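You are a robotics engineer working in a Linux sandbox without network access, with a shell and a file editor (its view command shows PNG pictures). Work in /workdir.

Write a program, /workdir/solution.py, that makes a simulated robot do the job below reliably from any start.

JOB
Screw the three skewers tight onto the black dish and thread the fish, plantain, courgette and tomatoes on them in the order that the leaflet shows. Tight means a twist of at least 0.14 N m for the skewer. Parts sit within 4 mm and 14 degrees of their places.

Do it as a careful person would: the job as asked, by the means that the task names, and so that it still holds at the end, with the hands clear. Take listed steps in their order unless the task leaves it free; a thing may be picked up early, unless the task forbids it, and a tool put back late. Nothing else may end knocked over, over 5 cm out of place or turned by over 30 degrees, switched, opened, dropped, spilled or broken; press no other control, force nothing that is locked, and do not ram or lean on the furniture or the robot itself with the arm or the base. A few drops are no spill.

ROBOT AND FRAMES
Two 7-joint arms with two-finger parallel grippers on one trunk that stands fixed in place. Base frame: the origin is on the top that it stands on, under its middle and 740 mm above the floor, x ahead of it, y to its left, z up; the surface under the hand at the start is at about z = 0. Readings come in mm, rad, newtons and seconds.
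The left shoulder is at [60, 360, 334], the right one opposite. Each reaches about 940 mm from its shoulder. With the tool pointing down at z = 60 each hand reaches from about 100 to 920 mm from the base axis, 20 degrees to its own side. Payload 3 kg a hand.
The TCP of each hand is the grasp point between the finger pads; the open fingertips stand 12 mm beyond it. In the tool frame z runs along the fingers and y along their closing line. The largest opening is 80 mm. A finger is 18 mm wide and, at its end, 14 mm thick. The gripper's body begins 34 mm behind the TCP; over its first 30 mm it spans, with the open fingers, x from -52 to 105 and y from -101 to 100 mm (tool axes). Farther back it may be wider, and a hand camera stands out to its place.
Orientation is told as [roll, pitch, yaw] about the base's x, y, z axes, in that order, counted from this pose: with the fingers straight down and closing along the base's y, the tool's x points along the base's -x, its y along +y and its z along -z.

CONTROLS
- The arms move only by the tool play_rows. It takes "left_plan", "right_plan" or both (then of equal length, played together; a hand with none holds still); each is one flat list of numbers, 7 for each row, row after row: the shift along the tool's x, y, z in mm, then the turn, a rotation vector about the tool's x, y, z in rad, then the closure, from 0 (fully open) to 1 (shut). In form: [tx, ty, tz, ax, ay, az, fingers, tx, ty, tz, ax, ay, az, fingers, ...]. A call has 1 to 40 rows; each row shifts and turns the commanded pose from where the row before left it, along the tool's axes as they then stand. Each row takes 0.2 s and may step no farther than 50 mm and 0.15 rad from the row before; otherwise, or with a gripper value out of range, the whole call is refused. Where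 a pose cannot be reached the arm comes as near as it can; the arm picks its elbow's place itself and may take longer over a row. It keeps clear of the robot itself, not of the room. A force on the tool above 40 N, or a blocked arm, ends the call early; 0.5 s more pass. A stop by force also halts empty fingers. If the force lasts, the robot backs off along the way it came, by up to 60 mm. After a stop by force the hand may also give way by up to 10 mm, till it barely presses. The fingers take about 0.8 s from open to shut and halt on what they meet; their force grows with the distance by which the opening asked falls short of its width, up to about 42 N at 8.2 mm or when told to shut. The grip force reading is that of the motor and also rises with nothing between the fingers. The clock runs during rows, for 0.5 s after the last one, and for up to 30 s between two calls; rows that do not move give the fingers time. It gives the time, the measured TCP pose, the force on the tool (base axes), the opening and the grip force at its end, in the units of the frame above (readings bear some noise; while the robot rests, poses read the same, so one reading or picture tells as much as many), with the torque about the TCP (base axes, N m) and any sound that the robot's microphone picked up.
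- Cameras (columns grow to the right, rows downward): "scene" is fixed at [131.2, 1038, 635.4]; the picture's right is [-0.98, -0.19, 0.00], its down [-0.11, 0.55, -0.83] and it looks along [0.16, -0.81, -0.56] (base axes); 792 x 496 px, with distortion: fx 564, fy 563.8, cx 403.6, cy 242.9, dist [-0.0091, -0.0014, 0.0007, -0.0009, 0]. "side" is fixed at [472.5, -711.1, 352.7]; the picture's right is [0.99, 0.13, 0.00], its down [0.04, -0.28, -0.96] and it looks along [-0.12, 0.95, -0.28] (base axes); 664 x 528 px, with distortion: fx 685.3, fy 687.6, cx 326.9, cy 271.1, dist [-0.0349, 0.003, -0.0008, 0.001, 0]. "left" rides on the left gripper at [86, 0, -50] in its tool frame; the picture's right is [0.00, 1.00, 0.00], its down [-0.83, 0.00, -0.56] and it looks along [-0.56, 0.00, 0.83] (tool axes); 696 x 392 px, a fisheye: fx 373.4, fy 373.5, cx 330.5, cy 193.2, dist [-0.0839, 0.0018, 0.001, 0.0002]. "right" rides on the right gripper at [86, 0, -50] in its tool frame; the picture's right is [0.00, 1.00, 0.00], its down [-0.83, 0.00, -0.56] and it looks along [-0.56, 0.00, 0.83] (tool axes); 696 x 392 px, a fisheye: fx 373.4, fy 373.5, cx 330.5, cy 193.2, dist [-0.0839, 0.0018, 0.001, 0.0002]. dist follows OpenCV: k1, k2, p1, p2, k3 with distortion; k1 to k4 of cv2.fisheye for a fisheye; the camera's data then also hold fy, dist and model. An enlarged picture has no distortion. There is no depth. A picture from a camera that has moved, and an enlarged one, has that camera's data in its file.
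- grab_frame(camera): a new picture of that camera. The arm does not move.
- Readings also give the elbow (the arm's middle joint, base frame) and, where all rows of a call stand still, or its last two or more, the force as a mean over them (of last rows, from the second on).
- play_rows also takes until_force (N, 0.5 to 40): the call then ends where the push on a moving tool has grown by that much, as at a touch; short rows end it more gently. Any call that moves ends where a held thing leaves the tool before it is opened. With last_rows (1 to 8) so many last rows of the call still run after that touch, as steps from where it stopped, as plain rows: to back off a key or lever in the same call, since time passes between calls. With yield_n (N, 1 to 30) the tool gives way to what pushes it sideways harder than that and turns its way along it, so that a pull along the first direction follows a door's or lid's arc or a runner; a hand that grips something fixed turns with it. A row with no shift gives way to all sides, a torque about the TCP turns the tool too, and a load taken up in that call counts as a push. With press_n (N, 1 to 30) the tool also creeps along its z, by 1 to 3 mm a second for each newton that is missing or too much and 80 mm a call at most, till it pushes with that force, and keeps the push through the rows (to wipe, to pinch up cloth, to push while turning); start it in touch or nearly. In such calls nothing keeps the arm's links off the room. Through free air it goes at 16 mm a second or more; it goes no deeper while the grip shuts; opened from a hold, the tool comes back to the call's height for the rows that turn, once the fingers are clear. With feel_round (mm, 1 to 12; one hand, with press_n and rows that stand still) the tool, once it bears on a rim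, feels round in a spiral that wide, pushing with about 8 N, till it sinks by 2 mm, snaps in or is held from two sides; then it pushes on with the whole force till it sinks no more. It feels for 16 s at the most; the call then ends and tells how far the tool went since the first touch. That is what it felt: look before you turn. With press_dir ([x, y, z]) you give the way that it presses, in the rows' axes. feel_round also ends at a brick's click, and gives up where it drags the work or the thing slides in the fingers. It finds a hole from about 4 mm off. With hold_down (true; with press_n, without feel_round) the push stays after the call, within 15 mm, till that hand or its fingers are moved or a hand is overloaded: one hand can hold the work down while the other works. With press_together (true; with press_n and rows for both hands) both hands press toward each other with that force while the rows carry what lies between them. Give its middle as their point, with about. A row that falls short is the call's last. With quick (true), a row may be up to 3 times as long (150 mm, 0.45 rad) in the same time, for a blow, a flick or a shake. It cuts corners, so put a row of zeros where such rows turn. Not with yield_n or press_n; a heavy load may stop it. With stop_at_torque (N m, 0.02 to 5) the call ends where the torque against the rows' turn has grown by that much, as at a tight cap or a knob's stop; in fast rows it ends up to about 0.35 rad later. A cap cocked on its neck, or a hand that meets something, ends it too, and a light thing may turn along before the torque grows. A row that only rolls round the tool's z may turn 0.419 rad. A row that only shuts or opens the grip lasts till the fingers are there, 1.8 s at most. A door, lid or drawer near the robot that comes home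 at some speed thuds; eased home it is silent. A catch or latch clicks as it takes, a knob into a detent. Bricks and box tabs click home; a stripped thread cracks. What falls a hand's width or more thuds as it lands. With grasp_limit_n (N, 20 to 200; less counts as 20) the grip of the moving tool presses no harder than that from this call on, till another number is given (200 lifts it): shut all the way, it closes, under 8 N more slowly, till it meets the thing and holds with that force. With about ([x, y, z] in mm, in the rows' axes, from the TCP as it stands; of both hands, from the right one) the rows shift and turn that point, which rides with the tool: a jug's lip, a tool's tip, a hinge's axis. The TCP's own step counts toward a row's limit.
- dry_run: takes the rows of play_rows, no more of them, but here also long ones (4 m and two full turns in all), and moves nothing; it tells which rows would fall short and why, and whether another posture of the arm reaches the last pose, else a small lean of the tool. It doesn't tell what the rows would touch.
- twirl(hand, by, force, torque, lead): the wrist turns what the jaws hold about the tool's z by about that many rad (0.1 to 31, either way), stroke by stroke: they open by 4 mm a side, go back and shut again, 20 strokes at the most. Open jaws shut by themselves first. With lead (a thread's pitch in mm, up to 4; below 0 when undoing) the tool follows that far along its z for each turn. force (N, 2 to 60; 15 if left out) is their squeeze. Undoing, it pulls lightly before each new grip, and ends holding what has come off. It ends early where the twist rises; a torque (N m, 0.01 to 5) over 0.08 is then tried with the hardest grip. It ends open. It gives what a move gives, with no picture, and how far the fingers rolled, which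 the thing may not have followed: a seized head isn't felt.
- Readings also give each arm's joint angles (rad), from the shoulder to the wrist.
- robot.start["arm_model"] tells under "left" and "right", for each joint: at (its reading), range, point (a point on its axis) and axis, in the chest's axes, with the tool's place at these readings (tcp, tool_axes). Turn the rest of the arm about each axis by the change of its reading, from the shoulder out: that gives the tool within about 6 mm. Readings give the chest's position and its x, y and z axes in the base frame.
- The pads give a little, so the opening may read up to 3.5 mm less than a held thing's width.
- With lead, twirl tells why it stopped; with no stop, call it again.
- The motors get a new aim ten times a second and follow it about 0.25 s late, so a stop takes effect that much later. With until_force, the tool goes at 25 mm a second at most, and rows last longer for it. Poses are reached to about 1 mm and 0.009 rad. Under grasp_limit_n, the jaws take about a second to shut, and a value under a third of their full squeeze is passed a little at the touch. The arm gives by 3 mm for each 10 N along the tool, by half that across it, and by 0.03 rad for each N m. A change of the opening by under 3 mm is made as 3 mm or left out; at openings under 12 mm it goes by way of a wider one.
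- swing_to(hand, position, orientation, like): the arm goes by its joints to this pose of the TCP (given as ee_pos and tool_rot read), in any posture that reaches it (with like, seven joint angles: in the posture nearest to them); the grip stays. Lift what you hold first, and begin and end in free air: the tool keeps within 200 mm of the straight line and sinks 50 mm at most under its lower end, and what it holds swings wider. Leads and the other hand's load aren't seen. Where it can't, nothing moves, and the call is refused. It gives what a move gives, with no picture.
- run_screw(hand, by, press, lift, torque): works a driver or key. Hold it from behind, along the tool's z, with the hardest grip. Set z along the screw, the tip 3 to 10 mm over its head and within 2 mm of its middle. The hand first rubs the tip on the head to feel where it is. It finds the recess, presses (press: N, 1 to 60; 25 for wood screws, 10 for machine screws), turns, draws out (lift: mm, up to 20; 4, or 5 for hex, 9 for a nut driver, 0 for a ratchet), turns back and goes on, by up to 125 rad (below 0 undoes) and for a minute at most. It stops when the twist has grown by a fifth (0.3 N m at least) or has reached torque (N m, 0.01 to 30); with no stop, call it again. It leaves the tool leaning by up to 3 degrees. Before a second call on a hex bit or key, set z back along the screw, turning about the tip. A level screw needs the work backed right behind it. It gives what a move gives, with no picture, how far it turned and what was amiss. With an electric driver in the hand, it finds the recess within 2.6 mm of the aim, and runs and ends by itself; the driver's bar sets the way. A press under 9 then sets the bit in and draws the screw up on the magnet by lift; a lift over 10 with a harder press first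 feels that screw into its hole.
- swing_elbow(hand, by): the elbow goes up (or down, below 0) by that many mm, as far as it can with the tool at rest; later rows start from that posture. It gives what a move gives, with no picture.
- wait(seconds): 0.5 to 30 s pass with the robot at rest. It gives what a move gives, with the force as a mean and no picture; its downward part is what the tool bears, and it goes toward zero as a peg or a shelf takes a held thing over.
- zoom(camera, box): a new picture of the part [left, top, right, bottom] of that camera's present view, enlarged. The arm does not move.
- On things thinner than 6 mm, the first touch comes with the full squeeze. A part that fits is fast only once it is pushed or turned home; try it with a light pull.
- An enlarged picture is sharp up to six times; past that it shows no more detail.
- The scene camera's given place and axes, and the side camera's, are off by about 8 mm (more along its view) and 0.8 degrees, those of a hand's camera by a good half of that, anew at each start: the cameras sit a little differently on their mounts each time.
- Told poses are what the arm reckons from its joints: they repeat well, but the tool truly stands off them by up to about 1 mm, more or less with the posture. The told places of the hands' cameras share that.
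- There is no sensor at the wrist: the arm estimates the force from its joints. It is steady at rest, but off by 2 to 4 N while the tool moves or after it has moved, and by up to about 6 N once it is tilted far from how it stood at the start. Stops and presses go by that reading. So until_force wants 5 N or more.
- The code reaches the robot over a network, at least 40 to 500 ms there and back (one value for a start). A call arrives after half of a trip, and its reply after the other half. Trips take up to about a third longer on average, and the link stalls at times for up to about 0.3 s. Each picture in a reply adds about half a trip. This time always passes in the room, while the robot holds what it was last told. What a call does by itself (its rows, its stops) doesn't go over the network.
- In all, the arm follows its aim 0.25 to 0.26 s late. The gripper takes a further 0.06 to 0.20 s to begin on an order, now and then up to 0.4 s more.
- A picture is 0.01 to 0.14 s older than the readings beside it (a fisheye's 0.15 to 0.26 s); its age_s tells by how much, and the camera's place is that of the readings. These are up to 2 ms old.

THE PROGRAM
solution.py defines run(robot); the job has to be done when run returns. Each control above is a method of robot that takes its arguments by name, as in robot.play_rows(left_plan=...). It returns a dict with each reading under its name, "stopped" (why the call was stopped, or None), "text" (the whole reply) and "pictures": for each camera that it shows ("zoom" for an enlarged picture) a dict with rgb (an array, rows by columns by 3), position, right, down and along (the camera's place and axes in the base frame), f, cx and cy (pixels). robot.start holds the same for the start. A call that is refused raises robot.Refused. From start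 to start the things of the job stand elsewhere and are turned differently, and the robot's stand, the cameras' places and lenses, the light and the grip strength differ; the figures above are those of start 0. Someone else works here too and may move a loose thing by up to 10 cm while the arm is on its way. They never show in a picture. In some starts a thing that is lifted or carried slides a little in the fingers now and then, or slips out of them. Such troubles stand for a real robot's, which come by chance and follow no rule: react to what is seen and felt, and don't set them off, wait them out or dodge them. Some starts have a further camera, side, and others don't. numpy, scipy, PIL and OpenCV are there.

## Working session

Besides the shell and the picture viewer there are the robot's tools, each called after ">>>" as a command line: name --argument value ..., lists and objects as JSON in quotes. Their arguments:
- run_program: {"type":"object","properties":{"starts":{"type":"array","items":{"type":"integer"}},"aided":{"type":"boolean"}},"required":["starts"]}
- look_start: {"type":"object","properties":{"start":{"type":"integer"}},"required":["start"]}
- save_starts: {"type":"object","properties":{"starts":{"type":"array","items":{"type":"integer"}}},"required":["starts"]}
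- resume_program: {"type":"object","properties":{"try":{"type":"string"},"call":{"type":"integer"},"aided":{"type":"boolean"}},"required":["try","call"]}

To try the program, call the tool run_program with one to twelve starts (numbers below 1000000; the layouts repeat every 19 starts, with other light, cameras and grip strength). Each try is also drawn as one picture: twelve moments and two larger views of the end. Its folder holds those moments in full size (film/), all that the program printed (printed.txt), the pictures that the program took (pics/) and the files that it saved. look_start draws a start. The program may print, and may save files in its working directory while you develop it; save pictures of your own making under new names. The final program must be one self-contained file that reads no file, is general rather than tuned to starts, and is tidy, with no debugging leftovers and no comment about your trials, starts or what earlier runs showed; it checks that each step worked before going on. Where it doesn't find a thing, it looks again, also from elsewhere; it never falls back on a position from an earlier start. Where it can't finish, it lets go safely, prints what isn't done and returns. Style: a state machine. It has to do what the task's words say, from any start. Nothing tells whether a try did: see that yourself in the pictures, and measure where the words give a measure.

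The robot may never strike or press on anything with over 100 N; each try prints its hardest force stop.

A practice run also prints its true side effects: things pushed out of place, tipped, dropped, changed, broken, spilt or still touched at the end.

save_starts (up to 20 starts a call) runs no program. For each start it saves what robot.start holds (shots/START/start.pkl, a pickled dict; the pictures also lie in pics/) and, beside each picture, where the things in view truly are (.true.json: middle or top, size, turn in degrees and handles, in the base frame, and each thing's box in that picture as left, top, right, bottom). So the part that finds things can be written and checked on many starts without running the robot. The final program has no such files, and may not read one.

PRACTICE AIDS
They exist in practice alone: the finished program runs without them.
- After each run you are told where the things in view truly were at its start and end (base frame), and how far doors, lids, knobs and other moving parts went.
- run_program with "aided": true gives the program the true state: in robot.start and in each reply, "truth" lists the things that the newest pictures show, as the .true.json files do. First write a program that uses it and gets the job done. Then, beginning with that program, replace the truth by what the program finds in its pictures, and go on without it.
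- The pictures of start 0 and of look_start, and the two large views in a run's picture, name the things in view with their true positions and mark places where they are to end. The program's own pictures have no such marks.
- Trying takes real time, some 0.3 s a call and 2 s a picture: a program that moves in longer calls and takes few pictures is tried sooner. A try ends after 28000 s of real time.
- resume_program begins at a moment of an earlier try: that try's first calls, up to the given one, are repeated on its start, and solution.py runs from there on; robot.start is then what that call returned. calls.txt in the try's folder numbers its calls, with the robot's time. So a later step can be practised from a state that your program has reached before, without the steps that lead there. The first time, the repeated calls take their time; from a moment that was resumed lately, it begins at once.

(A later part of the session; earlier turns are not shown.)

View /workdir/tmp/a.png

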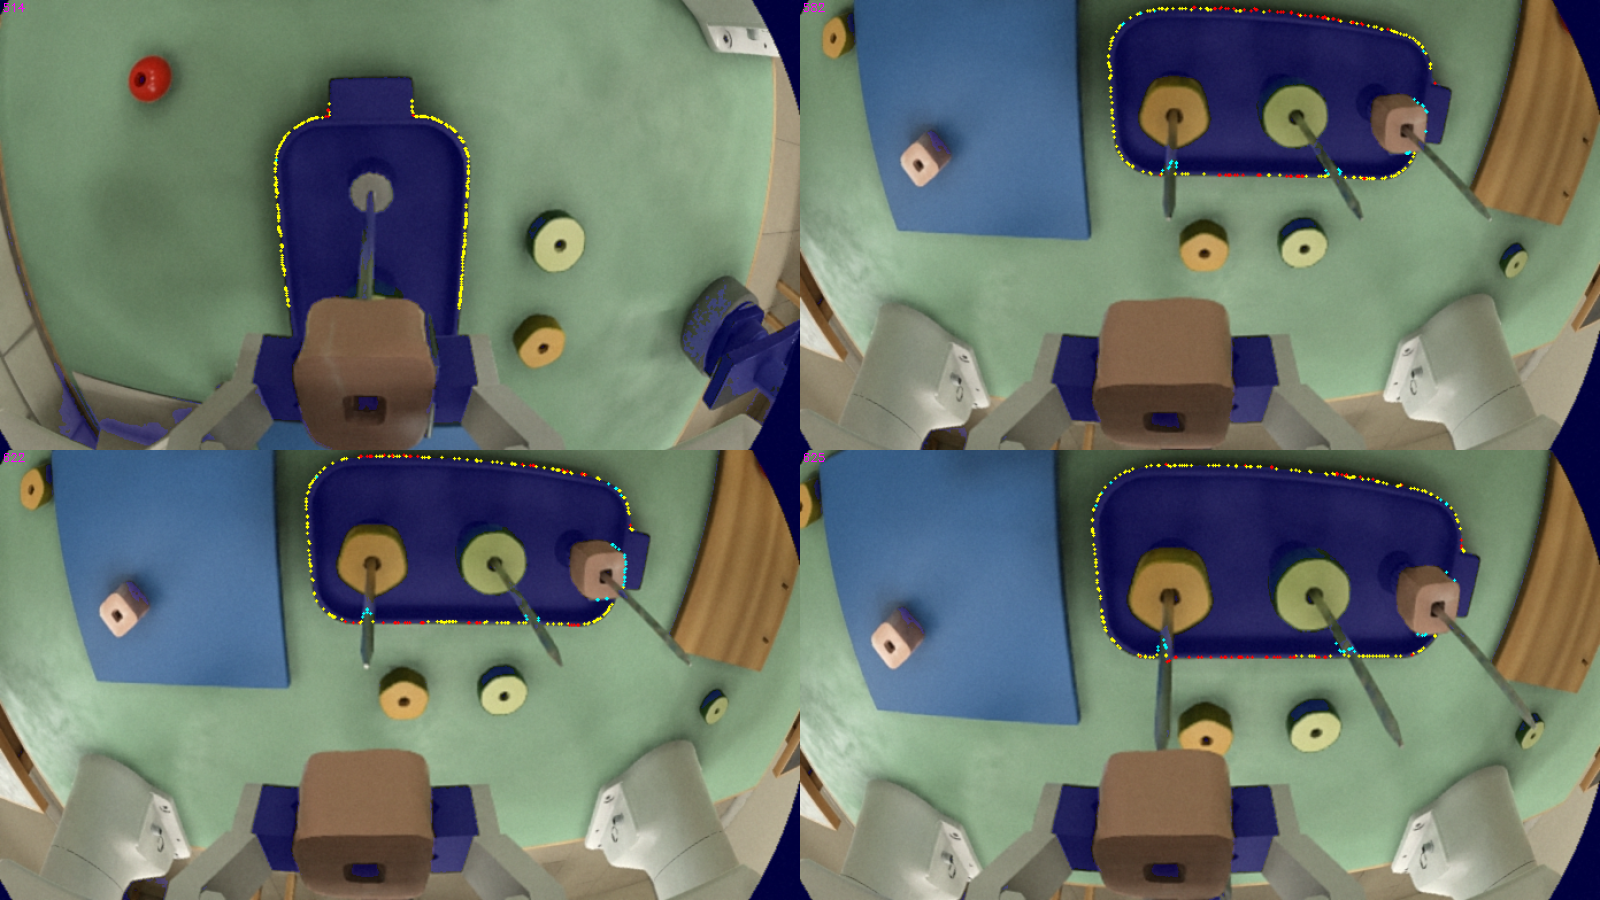

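```bash
cd /workdir; ls; wc -l src/*; ls runs | tail -8
```

```text
__pycache__
build.py
lib0.py
pics
runs
shots
solution.py
src
start0
tmp
      5 src/00_head.txt
      0 src/__pycache__
     86 src/a_base.py
     37 src/c_colour.py
     95 src/c_view.py
    166 src/d_things.py
    118 src/dev.py
    162 src/e_arm.py
    276 src/f_scene.py
    212 src/g_plan.py
    535 src/h_job.py
   1692 total
025_start3
025_start5
026_start0
026_start21
027_start21
028_start21
029_start21
029_start3wc: src/__pycache__: Is a directory
```

```bash
cd /workdir; cat src/00_head.txt src/a_base.py src/c_colour.py src/c_view.py
```

```text
"""Screws three skewers onto the black dish and threads the food on them as the leaflet shows.

Lengths are in mm, angles in rad, places in the robot's base frame. Things are found by their
colours in the hand cameras' pictures, and measured by fitting their shapes to their outlines.
"""
import itertools
import re

import cv2
import numpy as np
from scipy import ndimage
from scipy.spatial.transform import Rotation

UP = np.array([0.0, 0.0, 1.0])
AROUND = np.linspace(0, 2 * np.pi, 40, endpoint=False)
TOOL_DOWN = np.diag([-1.0, 1.0, -1.0])
ELBOW_UP = (0, 1, 3, 4, 5, 6)  # the joints that move; the third stays at 0
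DRAWN_IN = (-0.87, 0, 2.56, 0, 1.45)  # joints 2 to 6 with the hand high and near the shoulder


def turn(axis, angle):
    """Rotation matrix about a unit axis, or about 'x', 'y' or 'z'."""
    x, y, z = np.eye(3)["xyz".index(axis)] if isinstance(axis, str) else axis
    k = np.array([[0, -z, y], [z, 0, -x], [-y, x, 0]])
    return np.eye(3) + np.sin(angle) * k + (1 - np.cos(angle)) * k @ k


def rotvec(R):
    return cv2.Rodrigues(np.ascontiguousarray(R))[0].ravel()


def from_rotvec(v):
    return cv2.Rodrigues(np.array(v, float))[0]


def unit(v):
    return np.asarray(v, float) / np.linalg.norm(v)


def hand_axes(yaw, lean=0.0, roll=0.0):
    """Tool axes with the fingers down; a lean above 0 raises the camera's side."""
    return turn("z", yaw) @ turn("x", roll) @ turn("y", lean) @ TOOL_DOWN


class Kinematics:
    """One arm's joints, from the model that the robot tells."""

    def __init__(self, model, chest):
        self.at = np.array(model["at"])
        self.low, self.high = np.array(model["range"]).T
        self.points = np.array(model["point"]) + chest
        self.axes = np.array([unit(a) for a in model["axis"]])
        self.tcp = np.array(model["tcp"]) + chest
        self.tool = Rotation.from_matrix(np.array(model["tool_axes"]).T).as_matrix()
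        self.shoulder = self.points[0]

    def forward(self, q):
        """The tool's place and axes, and each joint's point and axis."""
        R, t = np.eye(3), np.zeros(3)
        points, axes = np.empty((7, 3)), np.empty((7, 3))
        for i in range(7):
            points[i], axes[i] = R @ self.points[i] + t, R @ self.axes[i]
            R = R @ from_rotvec(self.axes[i] * (q[i] - self.at[i]))
            t = points[i] - R @ self.points[i]
        return R @ self.tcp + t, R @ self.tool, points, axes

    def solve(self, p, R, seed, free=range(7), margin=0.06):
        """Joint angles near the seed that reach the pose, or None."""
        q, free = np.array(seed, float), list(free)
        for _ in range(30):
            here, axes_now, points, axes = self.forward(q)
            error = np.r_[(p - here) / 300, rotvec(R @ axes_now.T)]
            if np.abs(error).max() < 2e-3:
                return q
            J = np.c_[np.cross(axes, here - points) / 300, axes].T[:, free]
            step = J.T @ np.linalg.solve(J @ J.T + 1e-3 * np.eye(6), error)
            q[free] += step * min(1, 0.5 / np.abs(step).max())
            q = np.clip(q, self.low + margin, self.high - margin)
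        return None

    def posture(self, p, R):
        """The elbow-up joint angles for a pose, or None."""
        wrist = p - 210 * R[:, 2] - self.shoulder
        if not 170 < np.linalg.norm(wrist) < 790:
            return None
        seed = np.array([np.arctan2(wrist[1], wrist[0]) * self.axes[0, 2], 0.2, 0, 2.0, 0, 1.0, 0])
        left_over = rotvec(self.forward(seed)[1].T @ R)
        seed[6] = left_over[2] * np.sign(self.axes[6] @ self.tool[:, 2])
        middle = (self.low[6] + self.high[6]) / 2
        seed[6] = (seed[6] - middle + np.pi) % (2 * np.pi) - np.pi + middle
        return self.solve(p, R, seed, free=ELBOW_UP, margin=0.12)
from a_base import *


def table_colour(rgb):
    """The mean colour of the green table in a wide picture."""
    r, g, b = pixels = rgb[::3, ::3].reshape(-1, 3).T.astype(float)
    return np.median(pixels[:, (g > 1.08 * r) & (g > 1.03 * b) & (g > 50)], axis=1)


def materials(rgb, table):
    """A mask for each material, from colours balanced so that the table is grey."""
    colour = cv2.GaussianBlur(rgb.astype(np.float32), (0, 0), 0.8) / np.float32(table) + 0.02
    light = colour.sum(axis=2)
    red, blue = (colour[..., 0] - colour[..., 1]) / light, colour[..., 2] / light
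    light = light / np.percentile(light[::4, ::4], 75)
    lit, glaring = light > 0.12, rgb[..., :2].min(axis=2) > 235
    orange = lit & (red > 0.09) & (red < 0.33) & (blue < 0.26) & (blue < 0.37 - 0.6 * red)
    olive = lit & (blue < 0.22) & (blue < 0.31 - 0.87 * red)
    pale = (red > 0.03) & (red < 0.09) & (blue > 0.21) & (blue < 0.305 + 0.03 * glaring) & (light > 0.6)
    pink = lit & (red > 0.04) & (red < 0.3) & (blue > 0.281 - 0.2 * red) & (blue < 0.4)
    neutral = (red > 0.03) & (red < 0.14) & (abs(blue - 0.335) < 0.065)
    return {
        "table": lit & (abs(red) < 0.03) & (abs(blue - 0.325) < 0.035),
        "blue": lit & (blue > 0.42),
        "black": neutral & (light < 0.5) | (light < 0.18),
        "grey": neutral & (red < 0.11) & (blue > 0.275 + 0.3 * red) & (light > 0.5),
        "orange": orange & ~olive,
        "olive": olive & (red > 0.05),
        "pale": pale,
        "flesh": pink & (red > 0.075),
        "pink": pink & (red > 0.1) & (light > 0.45),
        "tomato": lit & (red > 0.3) & (blue > 0.26 - 0.45 * red),
        "plantain": orange | lit & (red > 0) & (red < 0.33) & (blue < 0.26),
        "courgette": pale | lit & (red < 0.1) & (blue < 0.285 - 0.2 * red),
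        "fish": pink,
        "skewer": neutral & (red < 0.11) & (blue > 0.275 + 0.3 * red) & (light > 0.5),
    }
from c_colour import *


class View:
    """A hand camera's picture, placed by the measured error of its mount."""

    def __init__(self, picture, tool, mount, table):
        self.rgb = picture["rgb"]
        self.masks = materials(self.rgb, table)
        self.told_eye = np.array(picture["position"], float)
        self.told_axes = np.column_stack([picture[k] for k in ("right", "down", "along")])
        self.focal = np.array([picture["f"], picture.get("fy", picture["f"])])
        self.middle = np.array([picture["cx"], picture["cy"]])
        self.fisheye = np.array(picture["dist"]) if picture.get("model") == "fisheye" else None
        self.open = np.ones(self.rgb.shape[:2], bool)
        self.tool = tool
        self.place(mount)

    def place(self, mount):
        self.eye = self.told_eye + self.tool @ mount[:3]
        self.axes = from_rotvec(self.tool @ mount[3:]) @ self.told_axes

    def pixels(self, points):
        local = (np.reshape(points, (-1, 3)) - self.eye) @ self.axes
        if self.fisheye is None:
            return local[:, :2] / np.maximum(local[:, 2:], 1) * self.focal + self.middle
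        off = np.linalg.norm(local[:, :2], axis=1, keepdims=True) + 1e-9
        angle = np.minimum(np.arctan2(off, local[:, 2:]), 1.45)
        bent = angle * np.polyval(np.r_[self.fisheye[::-1], 1], angle**2)
        return local[:, :2] / off * bent * self.focal + self.middle

    def local_rays(self, pixels):
        flat = (np.reshape(pixels, (-1, 2)) - self.middle) / self.focal
        if self.fisheye is not None:
            flat = cv2.fisheye.undistortPoints(flat[None], np.eye(3), self.fisheye)[0]
        rays = np.c_[flat, np.ones(len(flat))]
        return rays / np.linalg.norm(rays, axis=1, keepdims=True)

    def scale(self, point):
        """Pixels for each mm at a point."""
        return self.focal[0] / np.linalg.norm(point - self.eye)

    def circle(self, point, radius):
        """The mask of a ball round a point."""
        ahead = unit(point - self.eye)
        side = unit(np.cross(ahead, self.axes[:, 1]))
        rim = point + radius * (np.outer(np.cos(AROUND), side) + np.outer(np.sin(AROUND), np.cross(ahead, side)))
        return self.cover(rim)

    def cover(self, points):
        """The mask of the convex hull of some points."""
        mask = np.zeros(self.rgb.shape[:2], np.uint8)
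        return cv2.fillConvexPoly(mask, cv2.convexHull(np.int32(self.pixels(points).round())), 1) > 0

    def sample(self, mask, points):
        """The mask's values where the points show; False for those out of the picture or seen too flatly."""
        points = np.reshape(points, (-1, 3))
        u, v = self.pixels(points).round().astype(int).T
        offsets = points - self.eye
        steep = offsets[:, 2] < -0.55 * np.linalg.norm(offsets, axis=1)
        shown = steep & (u >= 0) & (v >= 0) & (u < mask.shape[1]) & (v < mask.shape[0])
        return shown & mask[v * shown, u * shown]

    def at_height(self, pixels, z):
        rays = self.local_rays(pixels) @ self.axes.T
        return self.eye + rays * (z - self.eye[2]) / np.minimum(rays[:, 2:], -0.05)


class Outline:
    """The rim of a patch in a view, to be compared with a convex body."""

    def __init__(self, view, patch, trusted, most=140):
        rows, cols = np.nonzero((patch[:, 1:] != patch[:, :-1]) & trusted[:, 1:])
        across = np.c_[cols + 0.5, rows]
        rows, cols = np.nonzero((patch[1:] != patch[:-1]) & trusted[1:])
        pixels = np.r_[across, np.c_[cols, rows + 0.5]]
        self.pixels = pixels[np.random.default_rng(0).permutation(len(pixels))[:most]]
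        self.view = view
        if not len(pixels):
            return
        rays = view.local_rays(self.pixels)
        ahead = unit(rays.mean(axis=0))
        side = unit(np.cross([0, 1, 0], ahead))
        self.facing = np.column_stack([side, np.cross(ahead, side), ahead])
        rays = rays @ self.facing
        self.flat = rays[:, :2] / rays[:, 2:]

    def misfit(self, vertices):
        """How many mm each point of the rim lies outside the body's silhouette."""
        local = (vertices - self.view.eye) @ (self.view.axes @ self.facing)
        flat = local[:, :2] / local[:, 2:]
        hull = flat[cv2.convexHull(np.float32(flat * 1000), returnPoints=False)[:, 0]]
        edges = np.roll(hull, -1, axis=0) - hull
        normals = edges[:, ::-1] * [1, -1] / (np.linalg.norm(edges, axis=1, keepdims=True) + 1e-12)
        return (self.flat @ normals.T - (hull * normals).sum(axis=1)).max(axis=1) * local[:, 2].mean()
```

```bash
cd /workdir; cat src/d_things.py src/e_arm.py
```

```text
from c_view import *
from c_colour import *



def ring(radius, z):
    return np.column_stack([radius * np.cos(AROUND), radius * np.sin(AROUND), np.full(len(AROUND), z)])


def barrel(*levels):
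    """A body that is the same upside down, from (radius, z) of its upper half."""
    return np.vstack([ring(radius, side * z) for radius, z in levels for side in (1, -1)])


class Kind:
    """A sort of food. Its hole runs along its own z; skin or a corner marks its own -y."""

    def __init__(self, name, height, width, body, seed, face=None, corners=0):
        self.name, self.height, self.width, self.body = name, height, width, body
        self.seed, self.face, self.corners = seed, face, corners
        self.opening = max(width + 14, 26)
        self.reach = np.linalg.norm(body, axis=1).max()


SQUARE = 18.35 - 1.73 * np.cos(4 * AROUND) + 0.2 * np.cos(8 * AROUND)
PENTAGON = 19.6 + 0.65 * np.cos(5 * (AROUND + np.pi / 2))
BALL = [(15.9 * np.cos(a), 17.0 * np.sin(a)) for a in np.linspace(0.07, 0.965, 7)]
FISH = Kind("fish", 25, 34, barrel((SQUARE, 11), (SQUARE - 0.8, 12.5)), "pink", corners=4)
PLANTAIN = Kind("plantain", 21, 42, barrel((PENTAGON, 9.5), (PENTAGON - 1, 10.5)), "orange", PENTAGON - 1.2, 5)
COURGETTE = Kind("courgette", 17, 43, barrel((20.9, 7.5), (20, 8.5)), "pale", 19.8)
TOMATO = Kind("tomato", 28, 33, barrel(*BALL), "tomato")
SKEWER = Kind("skewer", 0, 5, ring(12, -1), "grey")  # seen by the top of its nut
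KINDS = (FISH, PLANTAIN, COURGETTE, TOMATO)
DIMMEST = {FISH: 0.3, SKEWER: 0.6}  # of its brightest part: these two have nearly the black dish's hue


def fit(misfit, start, spread, widths=(4, 3, 2, 1.5, 1, 0.7, 0.7, 0.7)):
    """The numbers, within about their spread of the start, that leave the least misfit."""
    start, spread = np.array(start, float), np.array(spread, float)
    x = start.copy()
    for width in widths:
        errors = misfit(x)
        J = np.column_stack([misfit(x + step) - errors for step in np.diag(spread * 0.02)]) / 0.02
        weighted = J.T / (1 + (errors / width) ** 2) / width**2
        pull = weighted @ errors + (x - start) / spread
        x -= spread * np.linalg.solve(weighted @ J + np.eye(len(x)), pull)
    return x


def agreement(errors):
    """From 0 to 1: the share of the errors that are well under a millimetre."""
    return np.mean(1 / (1 + (errors / 0.8) ** 2))


def disc(size):
    size = int(size) // 2 * 2 + 1
    return cv2.getStructuringElement(cv2.MORPH_ELLIPSE, (size, size))


def patches(mask, thinnest):
    """The labels, areas and middles of a mask's patches, without what is thinner than given."""
    mask = cv2.morphologyEx(mask.astype(np.uint8), cv2.MORPH_OPEN, disc(max(thinnest, 3)))
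    _, labels, stats, middles = cv2.connectedComponentsWithStats(mask)
    return labels, stats[1:, cv2.CC_STAT_AREA], middles[1:]


def solid(mask, slit):
    """A mask without its holes, and without slits as narrow as given."""
    closed = cv2.morphologyEx(mask.astype(np.uint8), cv2.MORPH_CLOSE, np.ones((int(slit) // 2 * 2 + 1,) * 2))
    return ndimage.binary_fill_holes(closed)


class Glimpse:
    """What one view shows of a piece: its outline, its cut face and its hole."""

    def __init__(self, view, kind, near, within=9):
        self.view, self.kind = view, kind
        scale = view.scale(near)
        inside = view.circle(near, kind.reach + within) & view.open
        trusted = cv2.erode(inside.astype(np.uint8), disc(5)) > 0
        if kind in DIMMEST and inside.any():
            light = view.rgb[..., 0] * (view.masks[kind.name] & inside)
            inside &= light > DIMMEST[kind] * np.percentile(light[inside], 95)
        seed = patches(view.masks[kind.seed] & inside, 2.5 * scale)[0] > 0
        labels = patches(view.masks[kind.name] & inside, 1.5 * scale)[0]
        patch = solid(np.isin(labels, labels[seed & (labels > 0)]), 7 * scale)
        self.outline = Outline(view, patch, trusted)
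        self.found = patch.sum() > 250 * scale**2 and len(self.outline.pixels) > 40
        self.face = self.hole = None
        if not self.found:
            return
        if kind in (FISH, TOMATO):
            self.hole = self.find_hole(patch, scale)
        elif kind.face is not None and seed.sum() > 300 * scale**2:
            self.face = Outline(view, solid(seed, 7 * scale), trusted)

    def find_hole(self, patch, scale):
        red = cv2.GaussianBlur(self.view.rgb[..., 0].astype(np.float32), (0, 0), 0.6 * scale)
        lid = cv2.morphologyEx(red * patch, cv2.MORPH_CLOSE, np.ones((int(11 * scale) // 2 * 2 + 1,) * 2))
        depth = (1 - red / (lid + 1)) * cv2.erode(patch.astype(np.uint8), disc(3 * scale))
        if depth.max() < 0.4:
            return None
        labels = ndimage.label(depth > 0.7 * depth.max())[0]
        pixel = ndimage.center_of_mass(labels == labels.flat[depth.argmax()])[::-1]
        return self.view.axes @ self.view.local_rays(pixel)[0]

    def misfit(self, centre, axes):
        kind, sight = self.kind, self.view.eye - centre
        errors = [self.outline.misfit(kind.body @ axes.T + centre)]
        side = 1 if sight @ axes[:, 2] > 0 else -1
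        if self.face:
            errors.append(self.face.misfit(ring(kind.face, side * kind.height / 2) @ axes.T + centre))
        if self.hole is not None:
            mouth = side * (kind.height / 2 - 3) * axes[:, 2]
            errors.append(np.repeat(np.cross(mouth - sight, self.hole) * 0.4, 12))
        return np.concatenate(errors)


def crossing(lines):
    """The point nearest to some lines, each given by a point and a direction."""
    across = [np.eye(3) - np.outer(way, way) for _, way in lines]
    return np.linalg.solve(sum(across), sum(a @ point for a, (point, _) in zip(across, lines)))


def adjusted(glimpses, centre, axes, shifts, turns=()):
    """The pose that fits best, and how well, given the ways in which it may be shifted and turned and how far."""
    if not all(glimpse.found for glimpse in glimpses):
        return centre, axes, 0.0
    ways = np.array([np.r_[shift, 0, 0, 0] for shift in shifts] + [np.r_[0, 0, 0, way] for way in turns])

    def pose(x):
        change = x @ ways
        return centre + change[:3], from_rotvec(change[3:]) @ axes

    def misfit(x):
        return np.concatenate([glimpse.misfit(*pose(x)) for glimpse in glimpses])

    x = fit(misfit, np.zeros(len(ways)), np.ones(len(ways)))
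    return *pose(x), agreement(misfit(x))


def fit_piece(glimpses):
    """A piece's centre and axes from two or more glimpses, and how well they agree."""
    kind = glimpses[0].kind
    middle = crossing([(g.view.eye, g.view.axes @ g.outline.facing[:, 2]) for g in glimpses])
    spins = np.arange(4) * np.pi / 2 / kind.corners if kind.corners else [0]
    tilts = [(0, 0)] + [(tilt, way) for tilt in (0.45, 1.0, np.pi / 2) for way in AROUND[::4]]
    trials = [turn("z", way) @ turn("y", tilt) @ turn("z", spin) for tilt, way in tilts for spin in spins]
    trials.sort(key=lambda axes: sum(np.log1p((g.misfit(middle, axes) / 2) ** 2).sum() for g in glimpses))
    fits = [adjusted(glimpses, middle, axes, 5 * np.eye(3), 0.3 * np.eye(3)) for axes in trials[:4]]
    centre, axes, quality = max(fits, key=lambda found: found[2])
    return centre, axes if axes[2, 2] > 0 else axes @ turn("y", np.pi), quality


def skin_sides(views, centre, axes):
    """A fish chunk's axes, turned in each way that may bring its skin to its own -y."""
    side = np.array([(x, -16.8, z) for x in np.linspace(-9, 9, 7) for z in np.linspace(-7, 7, 5)])
    unseen = []
    for turned in (axes @ turn("z", angle) for angle in AROUND[::10]):
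        facing = [-turned[:, 1] @ unit(view.eye - centre + 17 * turned[:, 1]) for view in views]
        view = views[np.argmax(facing)]
        if max(facing) < 0.2:
            unseen.append(turned)
        elif view.sample(view.masks["flesh"], centre + side @ turned.T).mean() < 0.4:
            return [turned]
    return unseen or [axes]
from d_things import *

CAMERA = np.array([86.0, 0.0, -50.0])
CAMERA_SIGHT = unit([-0.56, 0.0, 0.83])
HAND_BOXES = [
    [(-21, -102, -46), (21, 102, -34)],  # palm
    [(-32, -103, -105), (32, 103, -44)],  # body
    [(-53, -45, -95), (-28, 45, -50)],  # box behind the body
    [(69, -14, -73), (106, 14, -34)],  # camera
    [(25, -6, -98), (75, 6, -60)],  # camera stalk
    [(-52, -52, -275), (52, 52, -105)],  # wrist
]
CORNERS = np.array(list(itertools.product((0, 1), repeat=3)))


class Trouble(Exception):
    """A step did not go as it should."""


def finger_boxes(opening):
    """The low and high corners of the fingers' parts, in the tool's frame."""
    inner = opening / 2
    one = np.array([[(-9.5, inner, -12), (9.5, inner + 14.5, 12)], [(-11, inner, -34), (11, inner + 27, -8)]])
    return np.r_[one, np.sort(one * [1, -1, 1], axis=1)]


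def hand_boxes(opening):
    return np.r_[finger_boxes(opening), HAND_BOXES]


def corners(boxes):
    return boxes[:, :1] + CORNERS * (boxes[:, 1:] - boxes[:, :1])


class Arm:
    """One arm with its gripper and camera."""

    def __init__(self, robot, side):
        self.robot, self.side = robot, side
        self.outward = 1 if side == "left" else -1
        self.joints = Kinematics(robot.start["arm_model"][side], np.array(robot.start["chest position"]))
        self.reading = robot.start
        self.aim = self.pose()
        self.closure = 0.0
        self.settled = False
        self.parked = False
        self.mount = np.zeros(6)
        self.swell = 0.0
        self.table = None

    def read(self, name):
        return np.array(self.reading[f"{self.side}_{name}"], float)

    def pose(self):
        return self.read("ee_pos"), Rotation.from_euler("xyz", self.read("tool_rot")).as_matrix() @ TOOL_DOWN

    def call(self, control, **arguments):
        """Runs a control of the robot, and tells why it was stopped, if it was."""
        self.reading = getattr(self.robot, control)(**arguments)
        self.settled = control == "wait"
        if self.reading["stopped"] or control == "twirl" or "press_n" in arguments:
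            self.aim = self.pose()
        return self.reading["stopped"]

    def plan(self, rows):
        return {f"{self.side}_plan": [float(x) for row in rows for x in (*row, self.closure)]}

    def rows_to(self, p, R, step):
        start, axes = self.pose()[0], self.aim[1]
        turning = rotvec(axes.T @ R)
        count = min(40, int(max(np.linalg.norm(p - start), np.linalg.norm(turning) * 250) / step) + 1)
        stages = [axes @ from_rotvec(turning * i / count) for i in range(count)]
        return [np.r_[(p - start) @ stage, turning] / count for stage in stages]

    def can_move(self, p, R):
        return "every row is in reach" in self.robot.dry_run(**self.plan(self.rows_to(p, R, 40)))["text"]

    def feel(self, p, R, step=3, **options):
        """Goes straight toward a pose, and tells why it stopped short, if it did."""
        plan = self.plan(self.rows_to(p, R, step))
        self.aim = np.array(p, float), R
        return self.call("play_rows", **plan, **options)

    def move(self, p, R, step=35):
        stopped = self.feel(p, R, step)
        if stopped or np.linalg.norm(self.pose()[0] - p) > 6:
            self.aim = self.pose()
            raise Trouble(stopped or "the arm fell short of its aim")

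    def rise(self, height, step=35):
        p, R = self.aim
        if p[2] < height - 1:
            self.move(np.r_[p[:2], height], R, step)

    def swing(self, p, R, posture):
        """Goes by the joints to a pose; False where the robot knows no way there."""
        orientation = Rotation.from_matrix(R @ TOOL_DOWN).as_euler("xyz")
        try:
            stopped = self.call(
                "swing_to", hand=self.side, position=p.tolist(), orientation=orientation.tolist(), like=posture.tolist()
            )
        except self.robot.Refused:
            return False
        self.parked = False
        if stopped:
            raise Trouble(stopped)
        self.aim = p, R
        return True

    def open(self, opening):
        if abs(self.closure - (1 - opening / 80)) > 0.01:
            self.closure = 1 - opening / 80
            self.call("play_rows", **self.plan(np.zeros((1, 6))))

    def shut(self, force):
        """Grips, and gives the opening that is left."""
        self.closure = 1.0
        self.call("play_rows", **self.plan(np.zeros((3, 6))), grasp_limit_n=force)
        return float(self.read("opening"))

    def ease_shut(self, widest, narrowest):
        """Closes a little farther each time, till the fingers just press; a large step would squeeze with 20 N."""
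        opening = widest
        for _ in range(12):
            self.closure = 1 - opening / 80
            rows = [0, 0, 0, 0, 0, 0, self.closure - 0.06, 0, 0, 0, 0, 0, 0, self.closure]
            self.call("play_rows", **{f"{self.side}_plan": rows})
            force = self.read("gripper_force")
            if 1.2 < force < 9 or opening < narrowest:
                return
            opening += 0.5 if force > 9 else -0.35
        self.open(widest + 5)

    def twirl(self, angle):
        """Spins what the fingers hold; gives how far they rolled, and why they stopped, if they did."""
        stopped = self.call("twirl", hand=self.side, by=angle, force=30, torque=0.2, lead=1.0)
        self.closure = 1 - float(self.read("opening")) / 80
        return float(re.search(r"fingers rolled: (-?[\d.]+)", self.reading["text"])[1]), stopped

    def picture(self):
        if not self.settled:
            self.call("wait", seconds=0.5)
        picture = self.robot.grab_frame(camera=self.side)["pictures"][self.side]
        if self.table is None:
            self.table = table_colour(picture["rgb"])
        return self.view(picture)

    def enlarged(self, wide, point, radius):
        """A close view round a point that the present wide view shows."""
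        height, width = wide.rgb.shape[:2]
        middle = np.clip(wide.pixels(point)[0], 12, [width - 12, height - 12])
        half = max(radius * wide.scale(point), 20)
        extent = np.minimum(half, np.minimum(middle, [width, height] - middle))
        box = [int(x) for x in (*(middle - extent), *(middle + extent))]
        return self.view(self.robot.zoom(camera=self.side, box=box)["pictures"]["zoom"])

    def view(self, picture):
        p, R = self.pose()
        view = View(picture, R, self.mount, self.table)
        padded = finger_boxes(self.read("opening")) + [[-3], [3]]
        view.open = ~np.any([view.cover(p + box @ R.T) for box in corners(padded)], axis=0)
        return view
```

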